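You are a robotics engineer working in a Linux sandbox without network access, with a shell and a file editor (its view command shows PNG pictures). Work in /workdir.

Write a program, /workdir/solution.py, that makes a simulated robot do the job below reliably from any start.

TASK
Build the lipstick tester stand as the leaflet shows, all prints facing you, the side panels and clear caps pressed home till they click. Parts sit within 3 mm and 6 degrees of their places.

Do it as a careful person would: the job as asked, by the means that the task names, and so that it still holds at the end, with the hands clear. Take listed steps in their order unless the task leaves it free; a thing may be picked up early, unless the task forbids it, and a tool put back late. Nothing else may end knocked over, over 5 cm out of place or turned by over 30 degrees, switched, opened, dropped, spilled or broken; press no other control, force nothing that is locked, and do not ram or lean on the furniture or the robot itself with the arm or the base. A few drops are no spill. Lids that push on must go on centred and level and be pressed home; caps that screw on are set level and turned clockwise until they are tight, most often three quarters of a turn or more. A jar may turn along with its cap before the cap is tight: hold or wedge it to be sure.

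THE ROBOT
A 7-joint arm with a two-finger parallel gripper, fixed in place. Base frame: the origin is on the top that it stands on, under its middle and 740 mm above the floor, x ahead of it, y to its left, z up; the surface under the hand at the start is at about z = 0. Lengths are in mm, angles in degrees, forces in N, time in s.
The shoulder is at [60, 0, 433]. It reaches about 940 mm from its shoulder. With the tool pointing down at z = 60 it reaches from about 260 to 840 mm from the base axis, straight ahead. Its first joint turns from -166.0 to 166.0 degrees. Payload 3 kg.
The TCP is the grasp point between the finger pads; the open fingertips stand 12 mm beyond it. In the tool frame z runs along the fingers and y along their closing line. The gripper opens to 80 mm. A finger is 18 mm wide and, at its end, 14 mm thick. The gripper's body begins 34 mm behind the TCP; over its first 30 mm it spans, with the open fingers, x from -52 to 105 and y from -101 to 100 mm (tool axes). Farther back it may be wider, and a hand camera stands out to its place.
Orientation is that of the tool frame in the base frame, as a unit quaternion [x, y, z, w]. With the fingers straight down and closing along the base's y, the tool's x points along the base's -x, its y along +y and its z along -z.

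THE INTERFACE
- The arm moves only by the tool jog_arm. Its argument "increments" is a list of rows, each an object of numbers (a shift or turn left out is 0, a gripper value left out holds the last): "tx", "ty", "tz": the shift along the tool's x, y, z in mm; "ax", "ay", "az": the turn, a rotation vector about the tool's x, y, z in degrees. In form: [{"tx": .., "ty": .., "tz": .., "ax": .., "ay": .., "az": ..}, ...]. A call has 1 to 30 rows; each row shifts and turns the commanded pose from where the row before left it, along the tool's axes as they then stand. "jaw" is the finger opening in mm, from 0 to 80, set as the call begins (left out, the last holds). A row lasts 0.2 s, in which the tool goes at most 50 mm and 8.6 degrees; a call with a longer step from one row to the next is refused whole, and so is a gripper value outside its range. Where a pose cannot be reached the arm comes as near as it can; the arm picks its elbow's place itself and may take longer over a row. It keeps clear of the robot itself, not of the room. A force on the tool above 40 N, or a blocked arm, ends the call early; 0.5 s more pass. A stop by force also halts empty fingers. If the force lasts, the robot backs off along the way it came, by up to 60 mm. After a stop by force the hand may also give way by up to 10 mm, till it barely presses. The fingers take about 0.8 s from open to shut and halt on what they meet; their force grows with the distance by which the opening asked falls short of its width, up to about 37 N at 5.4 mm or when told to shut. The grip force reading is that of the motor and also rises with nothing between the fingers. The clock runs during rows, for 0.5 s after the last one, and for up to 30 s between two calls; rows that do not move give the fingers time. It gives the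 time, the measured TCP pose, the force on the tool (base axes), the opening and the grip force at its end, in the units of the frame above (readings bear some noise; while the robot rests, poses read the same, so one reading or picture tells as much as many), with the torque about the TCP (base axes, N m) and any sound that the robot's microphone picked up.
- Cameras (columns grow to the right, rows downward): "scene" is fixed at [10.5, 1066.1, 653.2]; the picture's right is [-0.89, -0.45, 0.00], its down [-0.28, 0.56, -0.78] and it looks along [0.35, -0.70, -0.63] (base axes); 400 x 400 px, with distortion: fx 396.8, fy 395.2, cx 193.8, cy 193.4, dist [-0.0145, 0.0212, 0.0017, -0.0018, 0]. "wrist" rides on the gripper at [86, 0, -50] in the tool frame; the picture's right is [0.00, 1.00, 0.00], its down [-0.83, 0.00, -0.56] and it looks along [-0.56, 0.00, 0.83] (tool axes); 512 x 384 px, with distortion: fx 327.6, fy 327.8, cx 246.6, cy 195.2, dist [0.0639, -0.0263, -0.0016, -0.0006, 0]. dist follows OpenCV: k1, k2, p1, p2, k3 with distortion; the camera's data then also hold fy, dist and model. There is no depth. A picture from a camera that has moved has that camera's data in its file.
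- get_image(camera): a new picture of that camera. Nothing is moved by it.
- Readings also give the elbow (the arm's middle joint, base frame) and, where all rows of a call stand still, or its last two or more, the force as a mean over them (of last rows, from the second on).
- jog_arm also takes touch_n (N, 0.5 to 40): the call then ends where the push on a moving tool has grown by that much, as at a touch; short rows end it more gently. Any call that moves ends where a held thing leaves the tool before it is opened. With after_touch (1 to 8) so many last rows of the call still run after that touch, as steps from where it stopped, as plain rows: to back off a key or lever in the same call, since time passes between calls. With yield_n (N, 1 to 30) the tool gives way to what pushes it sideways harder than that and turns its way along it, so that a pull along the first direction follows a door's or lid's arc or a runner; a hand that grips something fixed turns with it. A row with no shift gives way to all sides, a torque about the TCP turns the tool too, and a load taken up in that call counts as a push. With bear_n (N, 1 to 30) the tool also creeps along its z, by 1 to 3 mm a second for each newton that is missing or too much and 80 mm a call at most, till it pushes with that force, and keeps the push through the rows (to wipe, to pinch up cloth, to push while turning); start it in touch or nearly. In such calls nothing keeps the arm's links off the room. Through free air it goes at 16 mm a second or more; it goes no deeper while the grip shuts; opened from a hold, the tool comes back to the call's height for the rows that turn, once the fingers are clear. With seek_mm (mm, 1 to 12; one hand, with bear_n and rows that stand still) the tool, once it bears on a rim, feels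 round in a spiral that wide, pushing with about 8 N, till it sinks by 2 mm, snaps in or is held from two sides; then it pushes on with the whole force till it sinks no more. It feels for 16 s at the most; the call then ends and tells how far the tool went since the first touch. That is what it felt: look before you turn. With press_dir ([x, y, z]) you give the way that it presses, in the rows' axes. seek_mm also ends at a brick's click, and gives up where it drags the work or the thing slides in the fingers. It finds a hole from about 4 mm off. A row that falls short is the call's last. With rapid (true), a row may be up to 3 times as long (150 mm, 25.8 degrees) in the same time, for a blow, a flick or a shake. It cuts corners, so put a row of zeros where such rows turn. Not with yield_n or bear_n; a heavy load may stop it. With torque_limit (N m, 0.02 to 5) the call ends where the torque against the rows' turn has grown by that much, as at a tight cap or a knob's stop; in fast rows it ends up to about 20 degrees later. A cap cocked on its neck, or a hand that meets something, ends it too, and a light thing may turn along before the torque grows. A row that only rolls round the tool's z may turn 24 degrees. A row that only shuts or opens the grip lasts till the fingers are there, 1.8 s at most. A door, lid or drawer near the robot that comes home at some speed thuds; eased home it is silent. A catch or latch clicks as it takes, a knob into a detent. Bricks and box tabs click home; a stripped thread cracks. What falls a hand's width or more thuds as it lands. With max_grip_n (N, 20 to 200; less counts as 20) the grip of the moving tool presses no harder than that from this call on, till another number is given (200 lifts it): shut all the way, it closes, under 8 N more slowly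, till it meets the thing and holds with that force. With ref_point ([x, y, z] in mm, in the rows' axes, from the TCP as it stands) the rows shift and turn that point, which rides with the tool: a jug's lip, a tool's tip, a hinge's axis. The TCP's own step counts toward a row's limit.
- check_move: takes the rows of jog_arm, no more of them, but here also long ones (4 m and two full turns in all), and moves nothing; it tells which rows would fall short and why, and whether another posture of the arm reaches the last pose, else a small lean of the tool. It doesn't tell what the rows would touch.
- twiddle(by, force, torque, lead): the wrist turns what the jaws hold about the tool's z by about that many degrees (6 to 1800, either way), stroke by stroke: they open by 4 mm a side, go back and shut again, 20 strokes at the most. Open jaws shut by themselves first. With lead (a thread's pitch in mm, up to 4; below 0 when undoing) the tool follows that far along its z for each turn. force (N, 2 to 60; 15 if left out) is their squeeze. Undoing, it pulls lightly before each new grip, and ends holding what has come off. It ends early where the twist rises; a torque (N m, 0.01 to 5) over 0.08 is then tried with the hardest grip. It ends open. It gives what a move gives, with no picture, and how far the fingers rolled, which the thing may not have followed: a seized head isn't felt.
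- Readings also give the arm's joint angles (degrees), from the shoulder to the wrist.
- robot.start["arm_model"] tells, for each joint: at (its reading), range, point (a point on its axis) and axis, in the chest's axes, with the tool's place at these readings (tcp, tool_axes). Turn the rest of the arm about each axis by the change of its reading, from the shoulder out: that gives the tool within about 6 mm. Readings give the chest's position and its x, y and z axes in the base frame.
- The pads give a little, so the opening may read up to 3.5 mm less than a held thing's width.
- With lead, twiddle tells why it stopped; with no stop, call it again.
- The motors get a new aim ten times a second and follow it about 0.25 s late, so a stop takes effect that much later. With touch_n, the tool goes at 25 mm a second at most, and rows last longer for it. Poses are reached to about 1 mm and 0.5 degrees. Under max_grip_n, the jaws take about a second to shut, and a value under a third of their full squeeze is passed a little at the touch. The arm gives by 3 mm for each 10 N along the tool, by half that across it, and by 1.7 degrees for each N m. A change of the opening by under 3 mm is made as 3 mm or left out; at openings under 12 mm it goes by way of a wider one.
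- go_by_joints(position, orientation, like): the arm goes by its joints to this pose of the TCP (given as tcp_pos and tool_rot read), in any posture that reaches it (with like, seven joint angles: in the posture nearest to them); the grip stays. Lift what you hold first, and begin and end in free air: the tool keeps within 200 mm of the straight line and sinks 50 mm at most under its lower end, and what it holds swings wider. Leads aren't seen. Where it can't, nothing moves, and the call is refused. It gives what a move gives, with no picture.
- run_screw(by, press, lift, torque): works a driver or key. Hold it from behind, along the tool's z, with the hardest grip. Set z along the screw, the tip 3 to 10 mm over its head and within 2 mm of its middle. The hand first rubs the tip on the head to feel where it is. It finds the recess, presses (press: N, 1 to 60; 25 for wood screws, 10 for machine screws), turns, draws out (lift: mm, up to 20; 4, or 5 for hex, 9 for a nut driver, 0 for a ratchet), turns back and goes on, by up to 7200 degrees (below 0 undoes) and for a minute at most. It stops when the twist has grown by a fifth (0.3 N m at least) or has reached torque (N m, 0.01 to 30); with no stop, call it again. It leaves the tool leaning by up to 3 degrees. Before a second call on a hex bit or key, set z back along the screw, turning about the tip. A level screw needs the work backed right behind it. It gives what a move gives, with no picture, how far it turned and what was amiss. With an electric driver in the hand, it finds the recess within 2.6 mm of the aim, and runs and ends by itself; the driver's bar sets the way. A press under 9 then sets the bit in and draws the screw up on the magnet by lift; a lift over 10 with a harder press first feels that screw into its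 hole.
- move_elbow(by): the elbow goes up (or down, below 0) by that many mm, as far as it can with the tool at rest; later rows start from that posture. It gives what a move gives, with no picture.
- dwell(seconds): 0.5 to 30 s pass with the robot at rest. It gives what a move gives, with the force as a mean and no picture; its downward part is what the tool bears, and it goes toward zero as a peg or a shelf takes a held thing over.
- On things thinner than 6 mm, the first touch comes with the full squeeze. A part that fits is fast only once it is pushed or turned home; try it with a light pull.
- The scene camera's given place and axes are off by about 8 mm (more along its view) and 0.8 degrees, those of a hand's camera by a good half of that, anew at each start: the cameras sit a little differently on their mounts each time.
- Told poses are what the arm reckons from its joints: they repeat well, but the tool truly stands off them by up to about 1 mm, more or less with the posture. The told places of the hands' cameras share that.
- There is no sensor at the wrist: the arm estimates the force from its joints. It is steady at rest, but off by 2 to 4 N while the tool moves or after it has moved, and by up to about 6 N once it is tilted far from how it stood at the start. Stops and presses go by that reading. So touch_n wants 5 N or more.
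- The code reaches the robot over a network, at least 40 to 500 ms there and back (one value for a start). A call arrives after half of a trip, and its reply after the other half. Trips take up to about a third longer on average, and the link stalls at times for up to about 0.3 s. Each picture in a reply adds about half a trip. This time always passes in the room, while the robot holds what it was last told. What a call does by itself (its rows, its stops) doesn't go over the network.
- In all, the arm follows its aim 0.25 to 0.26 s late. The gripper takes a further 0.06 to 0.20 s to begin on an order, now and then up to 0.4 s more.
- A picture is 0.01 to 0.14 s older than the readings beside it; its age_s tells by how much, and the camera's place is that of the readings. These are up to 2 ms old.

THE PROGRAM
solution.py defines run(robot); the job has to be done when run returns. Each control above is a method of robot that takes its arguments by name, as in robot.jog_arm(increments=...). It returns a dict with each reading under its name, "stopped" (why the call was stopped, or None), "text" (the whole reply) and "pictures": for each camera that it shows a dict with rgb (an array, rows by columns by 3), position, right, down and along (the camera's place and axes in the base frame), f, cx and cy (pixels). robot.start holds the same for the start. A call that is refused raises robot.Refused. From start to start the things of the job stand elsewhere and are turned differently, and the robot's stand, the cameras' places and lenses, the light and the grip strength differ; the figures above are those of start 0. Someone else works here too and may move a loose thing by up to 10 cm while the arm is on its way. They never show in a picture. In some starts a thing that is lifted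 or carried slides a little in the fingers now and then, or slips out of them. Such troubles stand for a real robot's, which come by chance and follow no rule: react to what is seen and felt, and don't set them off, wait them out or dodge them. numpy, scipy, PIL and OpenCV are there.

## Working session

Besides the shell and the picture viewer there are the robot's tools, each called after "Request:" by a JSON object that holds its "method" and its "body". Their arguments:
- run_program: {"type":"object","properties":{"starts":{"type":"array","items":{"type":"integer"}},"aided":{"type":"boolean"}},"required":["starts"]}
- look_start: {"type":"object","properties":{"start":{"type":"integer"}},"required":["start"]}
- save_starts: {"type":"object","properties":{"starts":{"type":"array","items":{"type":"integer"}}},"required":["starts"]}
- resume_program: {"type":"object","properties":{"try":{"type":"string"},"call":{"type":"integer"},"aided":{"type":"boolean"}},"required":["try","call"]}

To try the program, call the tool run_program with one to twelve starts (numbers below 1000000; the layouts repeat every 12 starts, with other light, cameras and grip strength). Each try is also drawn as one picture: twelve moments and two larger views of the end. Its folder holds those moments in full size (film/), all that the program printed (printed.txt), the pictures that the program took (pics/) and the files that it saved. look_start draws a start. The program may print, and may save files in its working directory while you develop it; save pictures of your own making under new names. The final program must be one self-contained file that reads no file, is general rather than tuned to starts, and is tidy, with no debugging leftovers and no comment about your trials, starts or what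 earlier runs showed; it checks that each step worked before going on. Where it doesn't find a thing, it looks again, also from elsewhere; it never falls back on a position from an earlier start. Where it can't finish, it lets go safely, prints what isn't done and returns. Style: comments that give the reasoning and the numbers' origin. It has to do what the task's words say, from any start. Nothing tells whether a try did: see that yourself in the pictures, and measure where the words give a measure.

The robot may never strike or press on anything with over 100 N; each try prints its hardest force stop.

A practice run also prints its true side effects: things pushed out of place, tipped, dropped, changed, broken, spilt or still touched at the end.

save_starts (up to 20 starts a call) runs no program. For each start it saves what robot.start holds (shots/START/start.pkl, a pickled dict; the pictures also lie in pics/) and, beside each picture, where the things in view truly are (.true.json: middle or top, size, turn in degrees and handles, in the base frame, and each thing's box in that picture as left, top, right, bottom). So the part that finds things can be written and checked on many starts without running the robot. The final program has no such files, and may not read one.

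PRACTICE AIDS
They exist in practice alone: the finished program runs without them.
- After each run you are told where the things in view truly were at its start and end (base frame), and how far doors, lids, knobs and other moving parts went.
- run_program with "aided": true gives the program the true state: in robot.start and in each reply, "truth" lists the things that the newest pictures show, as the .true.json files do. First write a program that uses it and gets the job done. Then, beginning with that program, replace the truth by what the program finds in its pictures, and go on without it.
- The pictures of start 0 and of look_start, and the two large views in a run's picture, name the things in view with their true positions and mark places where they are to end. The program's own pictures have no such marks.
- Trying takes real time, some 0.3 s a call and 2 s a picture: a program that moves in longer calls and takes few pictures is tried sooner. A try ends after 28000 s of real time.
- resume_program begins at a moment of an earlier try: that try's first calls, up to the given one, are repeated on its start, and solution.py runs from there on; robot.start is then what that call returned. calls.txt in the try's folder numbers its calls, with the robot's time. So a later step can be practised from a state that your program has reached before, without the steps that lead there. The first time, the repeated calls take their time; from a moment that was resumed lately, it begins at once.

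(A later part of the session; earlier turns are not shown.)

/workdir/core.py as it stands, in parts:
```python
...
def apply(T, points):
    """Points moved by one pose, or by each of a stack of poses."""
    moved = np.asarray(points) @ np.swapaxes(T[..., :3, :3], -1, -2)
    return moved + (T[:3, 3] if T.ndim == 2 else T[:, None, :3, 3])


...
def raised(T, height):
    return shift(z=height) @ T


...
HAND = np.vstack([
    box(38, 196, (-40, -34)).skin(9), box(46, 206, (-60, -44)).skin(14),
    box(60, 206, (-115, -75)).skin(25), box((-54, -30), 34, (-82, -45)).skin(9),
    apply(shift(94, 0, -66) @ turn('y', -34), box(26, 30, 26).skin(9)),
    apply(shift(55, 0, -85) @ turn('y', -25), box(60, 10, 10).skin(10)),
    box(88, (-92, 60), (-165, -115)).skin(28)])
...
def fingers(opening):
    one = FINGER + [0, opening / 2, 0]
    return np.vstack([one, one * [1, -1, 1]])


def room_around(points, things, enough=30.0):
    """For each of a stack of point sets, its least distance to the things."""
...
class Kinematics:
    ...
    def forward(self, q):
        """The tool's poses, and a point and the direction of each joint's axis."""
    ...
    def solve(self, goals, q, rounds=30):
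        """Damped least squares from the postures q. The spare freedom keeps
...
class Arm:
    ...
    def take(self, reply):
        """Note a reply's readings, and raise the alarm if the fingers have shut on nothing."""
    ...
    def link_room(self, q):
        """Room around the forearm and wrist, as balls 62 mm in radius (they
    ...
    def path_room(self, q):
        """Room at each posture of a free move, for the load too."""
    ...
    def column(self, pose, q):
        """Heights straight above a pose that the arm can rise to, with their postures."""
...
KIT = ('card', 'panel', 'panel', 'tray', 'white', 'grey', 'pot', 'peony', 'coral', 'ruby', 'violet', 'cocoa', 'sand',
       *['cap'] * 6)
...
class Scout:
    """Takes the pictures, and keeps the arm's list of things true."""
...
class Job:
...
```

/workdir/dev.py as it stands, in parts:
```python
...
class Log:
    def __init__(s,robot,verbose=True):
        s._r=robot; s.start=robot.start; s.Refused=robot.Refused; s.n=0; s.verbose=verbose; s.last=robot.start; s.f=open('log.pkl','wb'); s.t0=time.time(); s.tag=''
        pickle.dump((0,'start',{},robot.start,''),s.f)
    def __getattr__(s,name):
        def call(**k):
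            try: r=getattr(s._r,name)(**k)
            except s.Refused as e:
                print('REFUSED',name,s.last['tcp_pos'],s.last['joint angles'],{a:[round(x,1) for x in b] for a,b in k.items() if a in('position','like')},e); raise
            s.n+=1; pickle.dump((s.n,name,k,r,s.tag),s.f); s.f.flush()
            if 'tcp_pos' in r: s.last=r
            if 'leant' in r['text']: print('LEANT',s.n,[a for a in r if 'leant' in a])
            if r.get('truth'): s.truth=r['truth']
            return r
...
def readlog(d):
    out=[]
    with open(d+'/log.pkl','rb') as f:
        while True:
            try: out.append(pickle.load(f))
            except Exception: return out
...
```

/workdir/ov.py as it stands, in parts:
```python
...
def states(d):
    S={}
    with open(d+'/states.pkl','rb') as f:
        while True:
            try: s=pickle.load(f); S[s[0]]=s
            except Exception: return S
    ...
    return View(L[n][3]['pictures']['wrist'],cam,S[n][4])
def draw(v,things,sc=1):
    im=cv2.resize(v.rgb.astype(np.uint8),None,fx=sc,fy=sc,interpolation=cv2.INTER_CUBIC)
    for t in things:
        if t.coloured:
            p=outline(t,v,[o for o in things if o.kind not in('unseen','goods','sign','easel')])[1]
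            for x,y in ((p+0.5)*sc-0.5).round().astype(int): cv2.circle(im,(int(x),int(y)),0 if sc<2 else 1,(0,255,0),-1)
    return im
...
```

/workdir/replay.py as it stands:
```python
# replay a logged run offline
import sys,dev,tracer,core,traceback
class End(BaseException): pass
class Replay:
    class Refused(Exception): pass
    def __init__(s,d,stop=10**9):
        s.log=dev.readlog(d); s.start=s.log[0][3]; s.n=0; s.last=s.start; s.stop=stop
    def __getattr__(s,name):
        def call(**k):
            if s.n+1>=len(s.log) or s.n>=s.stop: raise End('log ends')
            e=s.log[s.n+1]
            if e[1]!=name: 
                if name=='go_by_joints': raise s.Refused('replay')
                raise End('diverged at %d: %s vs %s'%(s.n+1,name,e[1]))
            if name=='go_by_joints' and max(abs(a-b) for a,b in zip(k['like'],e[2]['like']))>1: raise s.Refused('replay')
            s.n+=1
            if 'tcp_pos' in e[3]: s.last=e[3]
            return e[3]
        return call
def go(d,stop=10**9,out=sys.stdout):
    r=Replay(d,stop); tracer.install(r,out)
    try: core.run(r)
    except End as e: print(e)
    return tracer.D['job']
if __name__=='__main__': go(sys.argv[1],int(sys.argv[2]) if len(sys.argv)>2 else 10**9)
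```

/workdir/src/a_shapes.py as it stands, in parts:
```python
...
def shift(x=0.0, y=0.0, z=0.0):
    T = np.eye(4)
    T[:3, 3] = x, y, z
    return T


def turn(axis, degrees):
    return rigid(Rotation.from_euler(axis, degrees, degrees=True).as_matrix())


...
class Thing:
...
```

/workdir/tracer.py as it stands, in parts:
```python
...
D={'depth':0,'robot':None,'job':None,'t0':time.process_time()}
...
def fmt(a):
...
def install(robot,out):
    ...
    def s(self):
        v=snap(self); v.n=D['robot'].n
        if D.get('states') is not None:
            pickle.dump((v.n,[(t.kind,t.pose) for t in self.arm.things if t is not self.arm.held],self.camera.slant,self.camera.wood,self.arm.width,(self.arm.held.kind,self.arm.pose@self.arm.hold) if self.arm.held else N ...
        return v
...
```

```bash
cd /workdir && cat > tr.sh <<'E'
# short trace: tr.sh DIR from to
awk -v a=${2:-0} -v b=${3:-99999} '$1>=a && $1<=b' $1/trace.txt | grep -v ' fit \| refine \|facing\|> inspect\|> pick\|> check_stand\|gauge V[0-9]* -> False\|there V[0-9]* -> True\|> verify\|> insert\|> overview' | sed 's/  */ /g' | cut -c1-${4:-150}
E
sh tr.sh runs/025_start1 30 700
```

```text
 34 46 6 calibrate plinth(585.8 44.9 -0.0 y-134.9) [V14 V19 V21 V24 V26 V29] -> 0.46 now plinth(585.7 44.8 -0.0 y-135.0)
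 34 46 6 search leaflet [V14 V19 V21 V24 V26 V29] arr -> [leaflet(669.2 -82.8 6.5 top>-45 t30) 0.69]
 34 46 8 search panel [V14 V19 V21 V24 V26 V29] arr -> [panel(348.8 -51.1 16.0 y-136.6) 0.30]
 34 46 9 search panel [V14 V19 V21 V24 V26 V29] arr -> [panel(284.5 -108.0 16.0 y-136.6) 0.29]
 38 55 10 search card [V38 V14 V19 V21 V24 V26] arr -> [card(409.1 -146.5 4.0 y-136.4) 0.26]
 40 57 11 search card [V38 V40 V14 V19 V21 V24] arr -> [card(396.6 -158.1 4.0 y-136.8) 0.39]
 51 72 14 calibrate plinth(585.7 44.8 -0.0 y-135.0) [V14 V19 V21 V24 V26 V29] -> 0.52 now plinth(585.6 45.1 -0.0 y-135.0)
 51 72 16 search tray [V14 V19 V21 V24 V26 V29] arr -> [tray(712.2 288.8 -0.0 y-44.8) 0.51]
 51 72 17 search white [V14 V19 V21 V24 V26 V29] arr -> [white(383.3 231.6 0.0 y162.0) 0.68]
 51 72 18 search grey [V14 V19 V21 V24 V26 V29] arr -> [grey(480.9 121.0 0.0 y44.5) 0.68]
 51 72 19 search pot [V14 V19 V21 V24 V26 V29] arr -> [pot(316.3 126.0 0.0 y-100.2) 0.56]
 51 72 20 search peony [V14 V19 V21 V24 V26 V29] arr -> [None 0.00]
 51 72 21 search coral [V14 V19 V21 V24 V26 V29] arr -> [coral(700.2 -1.6 -0.0 y34.1) 0.36]
 51 72 22 search ruby [V14 V19 V21 V24 V26 V29] arr -> [ruby(594.8 227.3 0.0 y-156.6) 0.37]
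 51 72 22 search violet [V14 V19 V21 V24 V26 V29] arr -> [violet(457.2 390.3 -0.0 y65.7) 0.42]
 51 72 23 search cocoa [V14 V19 V21 V24 V26 V29] arr -> [cocoa(492.1 296.2 0.0 y20.6) 0.39]
 51 72 23 search sand [V14 V19 V21 V24 V26 V29] arr -> [sand(885.5 265.5 0.0 y-53.5) 0.23]
 51 72 25 search cap [V14 V19 V21 V24 V26 V29] arr -> [cap(762.6 59.2 10.4 top>-143 t90) 0.39]
 51 72 26 search cap [V14 V19 V21 V24 V26 V29] arr -> [cap(532.6 244.4 10.3 top>43 t90) 0.38]
 51 72 27 search cap [V14 V19 V21 V24 V26 V29] arr -> [cap(733.4 406.7 10.4 top>16 t90) 0.36]
 51 72 28 search cap [V14 V19 V21 V24 V26 V29] arr -> [cap(561.8 423.2 10.3 top>33 t90) 0.43]
 51 72 29 search cap [V14 V19 V21 V24 V26 V29] arr -> [cap(485.9 440.3 10.4 top>28 t90) 0.37]
 51 72 30 search cap [V14 V19 V21 V24 V26 V29] arr -> [cap(806.9 169.4 10.3 top>158 t90) 0.26]
 69 115 37 search peony [V54 V57 V60 V63 V66 V69] arr -> [peony(837.1 216.3 0.0 y-71.6) 0.22]
 69 115 37 search peony [V54 V57 V60 V63 V66 V69] arr -> [peony(830.8 216.2 24.1 y-70.1 t2.9) 0.22]
 69 115 37 > clear_back 
 69 115 40 > mount seat:panel(-124,-12)
 73 127 43 plan panel(292.8 -105.4 16.0 y-136.1) (664.8 140.6 8.0 y-135.0) 35 [] 9 -> [grasp(0 9 57 lean10 c0.2) stance(c3.5 o18.0) (664.8 140.6 8.0 y
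 102 187 57 gauge V102 -> True
 104 188 58 gauge V104 -> True
 109 213 58 feel_in (672.8 132.6 61.0 y135.0 t172.2) 12 -> 4.41
 118 226 60 feel_in (671.8 133.2 61.0 y135.2 t172.2) 12 -> 15.41
 126 237 63 feel_in (671.5 133.4 61.0 y135.3 t172.2) 12 -> 15.01
 130 242 65 gauge V130 -> True
 130 242 65 ! insert Trouble it does not go in
 130 242 65 ! mount Trouble it does not go in
 130 242 65 > set_down (292.6 -106.2 16.0 y-136.4)
 140 270 75 feel_in (298.7 -111.9 73.2 y133.6 t172.8) 22 -> -0.41
 142 272 75 > mount seat:panel(66,-12)
 150 287 78 plan panel(350.0 -50.4 16.0 y-136.7) (529.9 6.3 8.0 y-134.6) 35 [] 9 -> [grasp(0 9 60 lean30 c2.2) stance(c2.4 o18.0) (529.9 6.3 8.0 y-134
 169 318 84 gauge V169 -> True
 172 324 84 feel_in (540.8 -4.2 94.7 top>-45 t152) 12 -> -5.00
 182 344 88 feel_in (540.6 -4.1 94.7 top>-45 t152) 12 -> -5.30
 199 378 95 feel_in (540.8 -4.1 94.7 top>-45 t152) 12 -> -4.80
 200 381 95 ! insert Refused 33 is not a number from 1 to 30
 200 381 95 ! mount Refused 33 is not a number from 1 to 30
 200 381 95 > set_down (350.8 -49.4 16.0 y-136.4)
 209 398 98 feel_in (361.4 -60.2 102.7 top>-46 t152) 22 -> -5.60
 211 401 98 > mount seat:panel(-124,-12)
 217 415 104 plan panel(292.2 -106.5 16.0 y-136.1) (663.2 141.8 8.0 y-134.5) 35 [] 9 -> [grasp(0 9 57 lean10 c0.2) stance(c3.5 o18.0) (663.2 141.8 8.0
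 246 475 116 feel_in (669.6 135.5 65.4 y135.5 t170.0) 12 -> 0.97
 247 478 116 ! insert Refused 33 is not a number from 1 to 30
 247 478 116 ! mount Refused 33 is not a number from 1 to 30
 247 478 116 > set_down (292.6 -106.8 16.0 y-136.4)
 260 505 124 gauge V260 -> True
 277 560 132 feel_in (300.7 -115.3 67.7 y133.6 t173.0) 22 -> 4.97
 280 563 132 > mount seat:panel(66,-12)
 289 579 137 plan panel(350.2 -51.9 16.0 y-136.5) (529.9 6.4 8.0 y-134.5) 35 [] 9 -> [grasp(0 9 59 lean20 c1.0) stance(c2.0 o18.0) (529.9 6.4 8.0 y-13
 314 622 144 gauge V314 -> True
 319 633 145 feel_in (537.9 -1.5 64.6 y135.5 t160.2) 12 -> 2.77
 327 645 146 > mount seat:panel(-124,-12)
 331 650 148 plan panel(292.7 -107.9 16.0 y-136.4) (663.0 141.7 8.0 y-134.6) 35 [] 9 -> [grasp(0 9 57 lean10 c0.2) stance(c2.0 o18.0) (663.0 141.7 8.0
 349 684 155 feel_in (669.5 135.4 65.4 y135.4 t170.0) 12 -> 0.97
 355 692 155 > clear_back 
 355 692 158 > mount seat:white(-28,-40)
 363 708 161 plan white(383.8 232.3 0.0 y-17.8) (576.4 93.6 34.0 y-134.6) 45 [] 9 -> [grasp(0 0 16 lean10 c0.2) stance(c1.4 o46.0) (576.4 93.6 34.0 y-
 380 743 168 feel_in (576.4 93.6 50.1 y-134.6 t170.0) 22 -> -0.67
 387 753 170 > clear_back 
 387 753 173 > mount seat:grey(-28,16)
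 390 758 173 plan grey(481.7 121.0 0.0 y-135.5) (616.4 54.2 70.0 y-134.6) 45 [] 9 -> [grasp(0 0 22 lean0 c2.3) stance(c5.6 o46.0) (616.4 54.2 70.0 y-1
 405 783 177 feel_in (616.4 54.2 91.7 y-134.6 t180.0) 22 -> 0.00
 411 792 180 > clear_back 
 411 792 182 > mount seat:violet(-82,16)
 414 798 184 plan violet(458.9 391.1 -0.0 y65.7) (654.2 92.5 74.5 y-134.6) 35 [] 9 -> [grasp(0 0 50 lean0 c0.0) stance(c0.0 o28.0) (654.2 92.5 74.5 y-
 429 824 189 gauge V429 -> True
 435 837 191 feel_in (655.9 93.0 120.8 y-164.6 t178.2) 13.50 -> 2.50
 442 844 192 > mount seat:cocoa(-28,16)
 444 847 193 plan cocoa(492.8 296.3 0.0 y20.6) (616.2 54.1 74.5 y-134.6) 35 [] 9 -> [grasp(0 0 50 lean0 c0.0) stance(c0.0 o28.0) (616.2 54.1 74.5 y-13
 458 872 198 feel_in (616.2 54.1 124.2 y-104.6 t180.0) 13.50 -> -0.50
 465 882 201 > mount seat:sand(26,16)
 470 890 206 plan sand(884.1 266.1 0.0 y-53.5) (578.2 15.7 74.5 y-134.7) 35 [] 9 -> [grasp(-8 0 51 lean43 c8.0) stance(c12.2 o28.0) (363.7 291.5 0.0 y
 482 913 209 > set_down (363.7 291.5 0.0 y0.0)
 488 928 213 feel_in (369.3 297.2 51.0 top>-135 t137) -3 -> 0.40
 495 938 217 plan sand(364.4 293.0 0.0 y0.0) (578.2 15.7 74.5 y-134.7) 35 [] 25 -> [grasp(0 0 50 lean0 c0.0) stance(c0.0 o28.0) (578.2 15.7 74.5 y-134
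 509 963 221 feel_in (578.2 15.7 124.2 y-119.7 t180.0) 13.50 -> -0.50
 516 972 223 > clear_back 
 516 972 226 > mount seat:ruby(-82,-40)
 519 978 228 plan ruby(595.6 227.2 0.0 y-156.6) (614.4 131.8 38.5 y-134.7) 35 [] 9 -> [grasp(0 0 50 lean0 c0.0) stance(c0.0 o28.0) (614.4 131.8 38.5 y
 533 1004 233 feel_in (614.4 131.8 88.2 y-59.7 t180.0) 13.50 -> -0.60
 544 1020 237 > mount seat:coral(-28,-40)
 547 1023 238 plan coral(700.6 -1.4 -0.0 y34.1) (576.4 93.4 38.5 y-134.6) 35 [] 9 -> [grasp(0 0 51 lean10 c0.2) stance(c3.3 o28.0) (576.4 93.4 38.5 y-
 562 1054 246 feel_in (576.4 93.4 89.6 y-29.6 t170.0) 13.50 -> -0.17
 570 1067 249 > mount seat:peony(26,-40)
 574 1072 250 plan peony(836.6 216.8 0.0 y-71.6) (538.7 54.8 38.5 y-134.7) 35 [] 9 -> [grasp(0 0 52 lean20 c0.6) stance(c0.0 o28.0) (538.7 54.8 38.5 y
 592 1105 255 feel_in (538.7 54.8 90.5 y-14.7 t160.0) 13.50 -> -0.31
 602 1120 257 > clear_back 
 602 1120 258 > mount seat:cap(-82,16)
 610 1131 263 plan cap(532.9 245.4 10.3 top>43 t90) (654.6 92.3 110.0 y-134.7) 55 [violet(654.6 92.3 74.5 y-134.7)] 9 -> [grasp(-6 0 22 lean70 c1.6) s
 620 1150 265 > set_down (437.4 245.7 10.3 top>30 t90)
 623 1156 265 feel_in (456.4 256.7 16.0 y-150.0 t160.0) -3 -> 0.19
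 628 1162 266 plan cap(435.7 247.0 10.3 top>30 t90) (654.6 92.3 110.0 y-134.7) 55 [violet(654.6 92.3 74.5 y-134.7)] 25 -> [grasp(-6 0 28 lean45 c1.0) 
 643 1185 270 gauge V643 -> True
 648 1197 270 feel_in (657.3 93.0 137.6 top>-165 t135) 21 -> 1.65
 650 1199 270 > press cap(654.6 92.3 110.0 y-134.7)
 658 1215 272 > mount seat:cap(-28,16)
 661 1219 273 plan cap(524.8 460.9 10.4 top>-153 t90) (616.6 53.9 110.0 y-134.7) 55 [cocoa(616.6 53.9 74.5 y-134.7)] 9 -> [grasp(-6 0 28 lean50 c1.1) 
 667 1229 275 ! pick Lost the cap is gone
 667 1229 275 ! mount Lost the cap is gone
 667 1229 275 > mount seat:cap(26,16)
 671 1234 276 plan cap(599.8 448.0 10.3 top>-147 t90) (578.6 15.5 110.0 y-134.7) 55 [sand(578.6 15.5 74.5 y-134.7)] 9 -> [grasp(-6 0 28 lean50 c1.1) s
 690 1274 281 feel_in (583.0 11.2 138.0 top>135 t130) 21 -> 1.40
 692 1276 281 > press cap(578.6 15.5 110.0 y-134.7)
```

```bash
cd /workdir && grep -B5 'gauge V' runs/025_start1/trace.txt | grep ' fit ' | awk '$1>=355{k=$1; c[k]++; if(c[k]<=2) print $1,$5,$(NF-7),$(NF-5),$(NF-4),$(NF-3),$(NF-2),$(NF-1),$NF}' | sed 's/([-0-9.]*//' ; awk '$1>=602 && $1<=790' runs/025_start1/trace.txt | grep -v ' fit \|refine \(tray\|white\|grey\|pot\|plinth\)' | sed 's/  */ /g' | cut -c1-200
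```

```text
378 white 0.23 [0.8, -0.0, 0.8, -0.0, 0.5, -0.0]
378 white 0.08 [-1.2, -0.0, -6.5, -0.0, -2.5, -0.0]
403 grey 0.31 [0.5, 0.0, -0.1, 0.0, 0.2, 0.0]
403 grey 0.32 [0.4, 0.0, -0.1, 0.0, 0.3, -0.0]
429 violet 0.44 [-0.3, 0.0, 3.4, 0.0, -1.8, -0.0]
429 violet 0.38 [0.8, 0.0, 2.1, 0.0, -4.0, -0.0]
433 violet 0.43 [0.2, 0.0, -1.0, -0.0, 0.8, 0.0]
433 violet 0.42 [0.4, -0.0, -1.4, -0.0, 1.0, 0.0]
457 cocoa 0.29 [1.1, -0.0, 1.5, -0.0, -1.4, -0.0]
457 cocoa 0.19 [2.4, 0.0, -0.1, -0.0, -3.0, 0.0]
487 sand 0.32 [-0.7, 0.0, 0.5, 0.0, -1.0, -0.0]
487 sand 0.10 [0.4, 0.0, -4.5, 0.0, -0.6, -0.0]
508 sand 0.46 [-1.0, -0.0, 2.2, 0.0, -1.6, 0.0]
508 sand 0.46 [-0.8, -0.0, 1.8, 0.0, -1.2, 0.0]
532 ruby 0.10 [0.3, -0.0, 0.4, -0.0, -0.4, 0.0]
532 ruby 0.09 [2.0, 0.0, -1.8, 0.0, -2.3, 0.0]
561 coral 0.15 [0.7, -0.0, 0.6, 0.0, -0.9, 0.0]
561 coral 0.12 [2.9, 0.0, -2.8, 0.0, -3.6, 0.0]
590 peony 0.20 [-1.3, -0.0, 3.0, 0.0, -1.1, -0.0]
590 peony 0.17 [-0.4, 0.0, 0.6, -0.0, 0.0, -0.0]
622 cap 0.33 [-0.9, -0.0, -1.1, 0.0, 0.4, -0.0]
622 cap 0.32 [-0.7, 0.0, -0.9, 0.0, 0.8, -0.0]
643 cap 0.26 [-3.3, -0.0, 0.4, -0.0, 0.3, 0.0]
643 cap 0.10 [-3.6, 0.0, -6.3, -0.0, 0.6, 0.0]
645 cap 0.21 [-1.3, 0.0, 0.4, 0.0, 0.1, 0.0]
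645 cap 0.09 [-1.5, 0.0, -7.1, 0.0, 0.1, -0.0]
687 cap 0.14 [2.3, 0.0, 0.4, -0.0, -0.3, -0.0]
687 cap 0.08 [2.8, 0.0, -6.1, -0.0, -0.5, -0.0]
735 cap 0.17 [-0.7, 0.0, -1.1, 0.0, -0.3, -0.0]
735 cap 0.17 [1.8, -0.0, 1.7, 0.0, 0.7, -0.0]
754 cap 0.41 [0.8, -0.0, 0.4, -0.0, 0.0, -0.0]
754 cap 0.15 [0.8, 0.0, -4.4, 0.0, 0.2, 0.0]
794 cap 0.18 [1.5, 0.0, 0.2, -0.0, 0.4, -0.0]
794 cap 0.18 [-4.7, 0.0, -3.0, 0.0, -0.8, -0.0]
816 cap 0.19 [0.6, 0.0, 0.4, -0.0, 0.8, 0.0]
816 cap 0.09 [0.4, -0.0, -4.5, -0.0, -0.0, -0.0]
 602 1120 257 > clear_back 
 602 1120 258 > mount seat:cap(-82,16)
 602 1120 258 > inspect cap(533.0 244.8 10.3 top>43 t90)
 606 1126 259 refine cap(533.0 244.8 10.3 top>43 t90) [V606] -> 0.37 now cap(533.2 245.6 10.3 top>43 t90)
 606 1126 259 facing cap(533.2 245.6 10.3 top>43 t90) V606 0.77
 610 1131 260 refine cap(533.2 245.6 10.3 top>43 t90) [V606 V610] -> 0.35 now cap(532.9 245.4 10.3 top>43 t90)
 610 1131 260 facing cap(532.9 245.4 10.3 top>43 t90) V606 0.80
 610 1131 260 facing cap(532.9 245.4 10.3 top>43 t90) V610 0.88
 610 1131 263 plan cap(532.9 245.4 10.3 top>43 t90) (654.6 92.3 110.0 y-134.7) 55 [violet(654.6 92.3 74.5 y-134.7)] 9 -> [grasp(-6 0 22 lean70 c1.6) stance(c0.0 o32.7) (437.4 245.7 10.3 top>30 t90)]
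 610 1131 263 > pick cap(532.9 245.4 10.3 top>43 t90) grasp(-6 0 22 lean70 c1.6) stance(c0.0 o32.7) [V606 V610]
 616 1143 265 refine cap(532.9 245.4 10.3 top>43 t90) [V616] -> 0.38 now cap(533.3 244.9 10.3 top>43 t90)
 620 1150 265 > set_down (437.4 245.7 10.3 top>30 t90)
 622 1152 265 gauge V622 -> False
 623 1156 265 feel_in (456.4 256.7 16.0 y-150.0 t160.0) -3 -> 0.19
 625 1158 265 > inspect cap(437.4 245.7 10.3 top>30 t90)
 628 1162 266 refine cap(437.4 245.7 10.3 top>30 t90) [V628] -> 0.39 now cap(435.7 247.0 10.3 top>30 t90)
 628 1162 266 plan cap(435.7 247.0 10.3 top>30 t90) (654.6 92.3 110.0 y-134.7) 55 [violet(654.6 92.3 74.5 y-134.7)] 25 -> [grasp(-6 0 28 lean45 c1.0) stance(c0.0 o32.7) (654.6 92.3 110.0 y-134.7)]
 628 1162 266 > pick cap(435.7 247.0 10.3 top>30 t90) grasp(-6 0 28 lean45 c1.0) stance(c0.0 o32.7) [V628]
 632 1166 267 refine cap(435.7 247.0 10.3 top>30 t90) [V632] -> 0.36 now cap(435.9 246.8 10.3 top>31 t90)
 636 1173 267 > insert seat:cap(-82,16)
 643 1185 270 gauge V643 -> True
 645 1186 270 gauge V645 -> False
 645 1186 270 stand_is_there V645 -> True
 648 1197 270 feel_in (657.3 93.0 137.6 top>-165 t135) 21 -> 1.65
 650 1199 270 > press cap(654.6 92.3 110.0 y-134.7)
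 658 1215 272 > mount seat:cap(-28,16)
 658 1215 272 > inspect cap(487.1 441.2 10.4 top>28 t90)
 661 1219 272 refine cap(487.1 441.2 10.4 top>28 t90) [V661] -> 0.35 now cap(485.9 440.7 10.4 top>27 t90)
 661 1219 273 facing cap(485.9 440.7 10.4 top>27 t90) V661 -1.14
 661 1219 273 refine cap(524.8 460.9 10.4 top>-153 t90) [V661] -> 0.35 now cap(524.8 460.9 10.4 top>-153 t90)
 661 1219 273 refine cap(562.7 424.2 10.3 top>33 t90) [V661] -> 0.40 now cap(561.4 423.9 10.3 top>33 t90)
 661 1219 273 plan cap(524.8 460.9 10.4 top>-153 t90) (616.6 53.9 110.0 y-134.7) 55 [cocoa(616.6 53.9 74.5 y-134.7)] 9 -> [grasp(-6 0 28 lean50 c1.1) stance(c2.0 o32.7) (616.6 53.9 110.0 y-134.7)]
 661 1219 273 > pick cap(524.8 460.9 10.4 top>-153 t90) grasp(-6 0 28 lean50 c1.1) stance(c2.0 o32.7) [V661]
 667 1229 275 refine cap(524.8 460.9 10.4 top>-153 t90) [V667] -> 0.03 now cap(525.7 461.2 10.4 top>-153 t90)
 667 1229 275 ! pick Lost the cap is gone
 667 1229 275 ! mount Lost the cap is gone
 667 1229 275 > mount seat:cap(26,16)
 667 1229 275 > inspect cap(561.4 423.9 10.3 top>33 t90)
 671 1234 276 refine cap(561.4 423.9 10.3 top>33 t90) [V671] -> 0.39 now cap(563.0 424.2 10.3 top>33 t90)
 671 1234 276 facing cap(563.0 424.2 10.3 top>33 t90) V671 -1.09
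 671 1234 276 refine cap(599.8 448.0 10.3 top>-147 t90) [V671] -> 0.39 now cap(599.8 448.0 10.3 top>-147 t90)
 671 1234 276 plan cap(599.8 448.0 10.3 top>-147 t90) (578.6 15.5 110.0 y-134.7) 55 [sand(578.6 15.5 74.5 y-134.7)] 9 -> [grasp(-6 0 28 lean50 c1.1) stance(c2.6 o32.7) (578.6 15.5 110.0 y-134.7)]
 671 1234 276 > pick cap(599.8 448.0 10.3 top>-147 t90) grasp(-6 0 28 lean50 c1.1) stance(c2.6 o32.7) [V671]
 676 1241 277 refine cap(599.8 448.0 10.3 top>-147 t90) [V676] -> 0.43 now cap(598.3 447.0 10.3 top>-147 t90)
 680 1247 277 > insert seat:cap(26,16)
 687 1260 281 gauge V687 -> False
 687 1260 281 stand_is_there V687 -> True
 690 1274 281 feel_in (583.0 11.2 138.0 top>135 t130) 21 -> 1.40
 692 1276 281 > press cap(578.6 15.5 110.0 y-134.7)
 701 1294 284 > mount seat:cap(-82,-40)
 701 1294 284 > inspect cap(763.0 59.9 10.4 top>-143 t90)
 705 1300 285 refine cap(763.0 59.9 10.4 top>-143 t90) [V705] -> 0.40 now cap(761.4 59.4 10.4 top>-143 t90)
 705 1300 285 facing cap(761.4 59.4 10.4 top>-143 t90) V705 1.06
 705 1300 285 ! plan NoWay no grasp of the cap has room
 705 1300 285 ! mount NoWay no grasp of the cap has room
 705 1300 285 > mount seat:cap(-28,-40)
 705 1300 285 > inspect cap(806.9 169.4 10.3 top>158 t90)
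 708 1304 286 refine cap(806.9 169.4 10.3 top>158 t90) [V708] -> 0.29 now cap(806.7 168.9 10.3 top>157 t90)
 708 1304 286 facing cap(806.7 168.9 10.3 top>157 t90) V708 0.31
 714 1314 287 refine cap(806.7 168.9 10.3 top>157 t90) [V708 V714] -> 0.34 now cap(807.8 168.5 10.3 top>157 t90)
 714 1314 287 facing cap(807.8 168.5 10.3 top>157 t90) V708 0.39
 714 1314 287 facing cap(807.8 168.5 10.3 top>157 t90) V714 0.29
 717 1316 288 refine cap(807.8 168.5 10.3 top>157 t90) [V708 V714 V717] -> 0.37 now cap(807.7 168.5 10.3 top>157 t90)
 717 1316 288 facing cap(807.7 168.5 10.3 top>157 t90) V708 0.39
 717 1316 288 facing cap(807.7 168.5 10.3 top>157 t90) V714 0.37
 717 1316 288 facing cap(807.7 168.5 10.3 top>157 t90) V717 0.38
 717 1316 290 plan cap(807.7 168.5 10.3 top>157 t90) (576.8 93.3 74.0 y-134.7) 55 [coral(576.8 93.3 38.5 y-134.7)] 9 -> [grasp(-3 0 22 lean90 c2.0) stance(c0.0 o32.7) (387.9 238.3 10.3 top>30 t90)]
 717 1316 290 > pick cap(807.7 168.5 10.3 top>157 t90) grasp(-3 0 22 lean90 c2.0) stance(c0.0 o32.7) [V708 V714 V717]
 725 1332 292 refine cap(807.7 168.5 10.3 top>157 t90) [V725] -> 0.23 now cap(806.6 169.5 10.3 top>157 t90)
 729 1338 292 > set_down (387.9 238.3 10.3 top>30 t90)
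 735 1350 295 gauge V735 -> False
 736 1354 295 feel_in (407.0 249.3 13.7 y-150.0 t180.0) -3 -> -0.80
 738 1356 295 > inspect cap(387.9 238.3 10.3 top>30 t90)
 741 1360 296 refine cap(387.9 238.3 10.3 top>30 t90) [V741] -> 0.35 now cap(388.8 234.8 10.3 top>29 t90)
 741 1360 296 plan cap(388.8 234.8 10.3 top>29 t90) (576.8 93.3 74.0 y-134.7) 55 [coral(576.8 93.3 38.5 y-134.7)] 25 -> [grasp(-6 0 28 lean45 c1.0) stance(c0.0 o32.7) (576.8 93.3 74.0 y-134.7)]
 741 1360 296 > pick cap(388.8 234.8 10.3 top>29 t90) grasp(-6 0 28 lean45 c1.0) stance(c0.0 o32.7) [V741]
 745 1364 297 refine cap(388.8 234.8 10.3 top>29 t90) [V745] -> 0.37 now cap(389.1 234.4 10.3 top>29 t90)
 749 1371 297 > insert seat:cap(-28,-40)
 754 1382 302 gauge V754 -> False
 754 1382 302 stand_is_there V754 -> True
 756 1389 302 feel_in (572.5 97.5 102.0 top>-45 t135) 21 -> 1.50
 759 1393 302 > press cap(576.8 93.3 74.0 y-134.7)
 769 1414 305 > mount seat:cap(26,-40)
 769 1414 305 > inspect cap(733.4 406.7 10.4 top>16 t90)
 772 1418 305 refine cap(733.4 406.7 10.4 top>16 t90) [V772] -> 0.32 now cap(733.9 406.3 10.4 top>16 t90)
 772 1418 305 facing cap(733.9 406.3 10.4 top>16 t90) V772 0.51
 775 1421 306 refine cap(733.9 406.3 10.4 top>16 t90) [V772 V775] -> 0.35 now cap(733.9 406.3 10.4 top>16 t90)
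 775 1421 306 facing cap(733.9 406.3 10.4 top>16 t90) V772 0.50
 775 1421 306 facing cap(733.9 406.3 10.4 top>16 t90) V775 0.16
 778 1424 306 refine cap(733.9 406.3 10.4 top>16 t90) [V772 V775 V778] -> 0.36 now cap(734.0 406.3 10.4 top>16 t90)
 778 1424 306 facing cap(734.0 406.3 10.4 top>16 t90) V772 0.50
 778 1424 306 facing cap(734.0 406.3 10.4 top>16 t90) V775 0.15
 778 1424 306 facing cap(734.0 406.3 10.4 top>16 t90) V778 0.28
 778 1424 308 plan cap(734.0 406.3 10.4 top>16 t90) (538.8 54.9 74.0 y-134.7) 55 [peony(538.8 54.9 38.5 y-134.7)] 9 -> [grasp(6 0 22 lean110 c2.4) stance(c0.0 o32.7) (416.3 378.9 10.3 top>60 t90)]
 778 1424 308 > pick cap(734.0 406.3 10.4 top>16 t90) grasp(6 0 22 lean110 c2.4) stance(c0.0 o32.7) [V772 V775 V778]
 785 1437 310 refine cap(734.0 406.3 10.4 top>16 t90) [V785] -> 0.30 now cap(732.9 407.1 10.4 top>16 t90)
 789 1444 310 > set_down (416.3 378.9 10.3 top>60 t90)
```

```bash
cd /workdir && cat > t18.py <<'E'
import replay,io,core,tracer,sys
from core import *
class Stop(BaseException): pass
look=Scout.look
def l(self,*a,**k):
    if tracer.D['robot'].n>=98: raise Stop()
    return look(self,*a,**k)
Scout.look=l
try: replay.go('runs/025_start0',out=io.StringIO())
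except Stop: pass
j=tracer.D['job']; arm=j.arm
print(arm.q,arm.width,arm.held)
h=np.array([0,20,45,75,110,150,200,260.])
ab,f=arm.kin.solve(np.array([raised(arm.pose,x) for x in h]),arm.q,14); print(ab.round(0),f,arm.path_room(ab).round(1),arm.link_room(ab).round(1))
for t in arm.things:
    r=room_around(apply(arm.kin.forward(ab)[0],np.vstack([HAND,fingers(arm.width)])),[t])
    if r.min()<25: print(tracer.fmt(t),t.margin,r.round(1))
print(arm.column(arm.pose,arm.q))
E
python t18.py
```

```text
diverged at 86: jog_arm vs go_by_joints
[ 56.5  21.8  -0.7 122.7   2.5  35.7  53.8] 5.1 None
[[ 56.  22.  -0. 123.   2.  36.  54.]
 [ 56.  20.  -0. 123.   2.  38.  54.]
 [ 56.  17.  -0. 122.   2.  41.  54.]
 [ 56.  14.  -0. 122.   2.  45.  55.]
 [ 56.  11.  -0. 120.   2.  50.  55.]
 [ 56.   8.  -0. 118.   1.  55.  55.]
 [ 56.   5.  -0. 114.   1.  62.  55.]
 [ 56.   2.  -0. 108.   1.  70.  55.]] [ True  True  True  True  True  True  True  True] [30. 30. 30. 30. 30. 30. 30. 30.] [38. 38. 38. 38. 38. 38. 38. 38.]
(array([  0.,  20.,  45.,  75., 110., 150., 200., 260.]), array([[ 5.65000000e+01,  2.18000000e+01, -7.00000000e-01,
         1.22700000e+02,  2.50000000e+00,  3.57000000e+01,
         5.38000000e+01],
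       [ 5.57604533e+01,  1.95183878e+01, -9.03603857e-13,
         1.22674529e+02,  1.94052152e+00,  3.80987207e+01,
         5.42233596e+01],
       [ 5.57360643e+01,  1.67726958e+01, -2.24251896e-12,
         1.22338864e+02,  1.81851902e+00,  4.11789212e+01,
         5.43574610e+01],
       [ 5.57097378e+01,  1.37353886e+01, -6.04950246e-12,
         1.21566267e+02,  1.69367072e+00,  4.49875775e+01,
         5.45021290e+01],
       [ 5.56824068e+01,  1.05749803e+01, -1.73963640e-11,
         1.20156743e+02,  1.57332676e+00,  4.95562147e+01,
         5.46522001e+01],
       [ 5.56547480e+01,  7.50426768e+00, -4.15960553e-11,
         1.17878000e+02,  1.46346874e+00,  5.49043617e+01,
         5.48039249e+01],
       [ 5.56242289e+01,  4.52727101e+00, -1.00765757e-10,
         1.14025794e+02,  1.35957735e+00,  6.17321202e+01,
         5.49711480e+01],
       [ 5.55916729e+01,  2.28511859e+00, -4.12165526e-10,
         1.07896226e+02,  1.27349245e+00,  7.01023007e+01,
         5.51493316e+01]]))
```

```bash
cd /workdir && python - <<'E'
s=open('dev.py').read()
s=s.replace("""if a in('position','like')},e); raise""","""if a in('position','like')},e,file=s.err); s.n+=1; pickle.dump((s.n,name,k,{'refused':str(e)},s.tag),s.f); raise""")
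s=s.replace("s.tag=''","s.tag=''; s.err=open('refused.txt','w',buffering=1)")
open('dev.py','w').write(s)
s=open('replay.py').read()
a=s.index("            if e[1]!=name"); b=s.index("            if 'tcp_pos'")
s=s[:a]+"""            if e[1]!=name: raise End('diverged at %d: %s vs %s'%(s.n+1,name,e[1]))
            s.n+=1
            if 'refused' in e[3]: raise s.Refused(e[3]['refused'])
"""+s[b:]
open('replay.py','w').write(s)
s=open('tracer.py').read()
s=s.replace("if self.arm.held else None),D['states'])","if self.arm.held else None,[(t.margin,t.sure,t.askew) for t in self.arm.things if t is not self.arm.held],self.table),D['states'])")
open('tracer.py','w').write(s)
E
cat >> ov.py <<'E'
E
python - <<'E'
s=open('/workdir/ov.py').read()
s=s.replace("def draw(","""def world(d,n,at=None):
    L=dev.readlog(d); S=states(d); s=S[max(k for k in S if k<=n)]
    class R: start=L[0][3]
    j=Job(R); arm=j.arm
    arm.things=[Thing(k,p,{'leaflet':4,'easel':5,'rack':2,'mount':4,'column':10}.get(k,1.0 if k in KIT else 0)) for k,p in s[1]]
    if len(s)>6:
        for t,x in zip(arm.things,s[6]): t.margin,t.sure,t.askew=x
        j.scout.table=s[7]
    j.scout.camera.slant,j.scout.camera.wood=s[2],s[3]
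    j.scout.plinth=next((t for t in arm.things if t.kind=='plinth'),None)
    arm.take([e[3] for e in L[:(at or n)+1] if 'tcp_pos' in e[3]][-1]); arm.aim=arm.pose
    return j,L,S
def draw(""")
open('/workdir/ov.py','w').write(s)
E
cat > t18.py <<'E'
from ov import *
import tracer
j,L,S=world('runs/025_start0',95,98); arm=j.arm
arm.things.append(Thing(*S[95][5])); arm.things[-1].pose=shift(275.1,16.2,16)@turn('z',-91.2); arm.things[-1].margin=1
print(arm.q,arm.width,arm.held)
h=np.array([0,20,45,75,110,150,200,260.])
ab,f=arm.kin.solve(np.array([raised(arm.pose,x) for x in h]),arm.q,14); print(ab.round(0),f,arm.path_room(ab).round(1),arm.link_room(ab).round(1))
for t in arm.things:
    r=room_around(apply(arm.kin.forward(ab)[0],np.vstack([HAND,fingers(arm.width)])),[t])
    if r.min()<25: print(tracer.fmt(t),t.margin,r.round(1))
print(arm.column(arm.pose,arm.q)[0])
E
python t18.py
```

```text
[ 12.5  18.7  10.1 161.7 117.5  -2.9 -94.2] 17.1 None
[[  11.   19.   11.  161.  120.   -3.  -97.]
 [  -5.   18.   19.  155.  150.  -10. -137.]
 [ -19.   14.   31.  156.  152.  -15. -140.]
 [ -40.   10.   51.  156.  157.  -20. -147.]
 [ -55.    3.   61.  154.  164.  -26. -168.]
 [  31.   -7.  -25.  154.  164.  -32. -169.]
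 [  49.  -18.  -38.  153.  164.  -32. -155.]
 [  44.  -26.  -30.  148.  164.  -32. -154.]] [ True  True  True  True False False False False] [ 5.5 21.8 21.8 21.8 30.  30.  30.  30. ] [38. 38. 38. 38. 38. 38. 38. 38.]
column(60.2 -0.2 0.0 y0.0) 10 [21.8 21.8 21.8 21.8 30.  30.  30.  30. ]
panel(275.1 16.2 16.0 y-91.2) 1 [ 5.5 23.2 30.  30.  30.  30.  30.  30. ]
[]
```

```bash
cd /workdir && cat > t19.py <<'E'
import dev,glob,re,collections
C=collections.defaultdict(list)
for d in sorted(glob.glob('runs/0*_start*')):
    try: L=dev.readlog(d)
    except Exception: continue
    last=None
    for e in L:
        if len(e)<4 or not isinstance(e[3],dict): continue
        if 'seek_mm' in e[2]:
            C[re.sub(r'-?[0-9.]+','#',str(e[3]['stopped']))].append((d[5:],e[0],round(last[2]-e[3]['tcp_pos'][2],1)))
            ex=e[3]
        if 'tcp_pos' in e[3]: last=e[3]['tcp_pos']
for k,v in C.items(): print(len(v),k,v[:8],sorted(x[2] for x in v)[::max(1,len(v)//12)],'\n')
print(ex['text']); print(ex.keys())
E
python t19.py
```

```text
24 stopped in row #: it sank and bears again, or is held from two sides; the commanded pose is now the measured one [('013_start0', 43, 10.6), ('013_start0', 114, 11.3), ('017_start13', 107, 19.5), ('017_start13', 127, 17.1), ('017_start16', 52, 9.8), ('017_start16', 76, 10.1), ('017_start16', 383, 11.6), ('020_start17', 344, 11.5)] [9.2, 9.6, 9.9, 10.1, 10.3, 10.6, 10.9, 11.4, 11.6, 11.8, 17.1, 18.8] 

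7 None [('013_start0', 78, 18.8), ('017_start16', 331, 2.0), ('020_start18', 145, 0.5), ('020_start21', 94, 5.0), ('020_start21', 117, 4.0), ('025_start1', 109, 0.7), ('025_start1', 277, 2.0)] [0.5, 0.7, 2.0, 2.0, 4.0, 5.0, 18.8] 

time: 1273.6
tcp_pos: [582.7, 8.9, 139.4]
tool_rot: [0.842, -0.338, -0.384, -0.17]
ft_force: [-1.0, 0.5, 5.1]
mean force: [-0.44, 0.4, 10.37]
torque: [-0.23, -0.14, 0.18]
width: 20.5
finger_force: 17.5
joint angles: [-10.9, 45.7, 2.4, 97.7, 26.2, 80.5, -159.7]
elbow: [339.1, -50.0, 594.9]
joints allow a turn about the tool's z of: [300.0, -90.0]
the tool went since the first touch: [-1.2, -2.2, -18.6]
chest position: [0.0, -0.0, 432.9]
chest axes: [[1.0, 0.0, 0.0001], [0.0, 1.0, 0.0], [-0.0001, 0.0, 1.0]]
stopped in row 3: it sank and bears again, or is held from two sides; the commanded pose is now the measured one
dict_keys(['stopped', 'text', 'time', 'tcp_pos', 'tool_rot', 'ft_force', 'mean force', 'torque', 'width', 'finger_force', 'joint angles', 'elbow', "joints allow a turn about the tool's z of", 'the tool went since the first touch', 'chest position', 'chest axes', 'stopped in row 3', 'pictures'])
```

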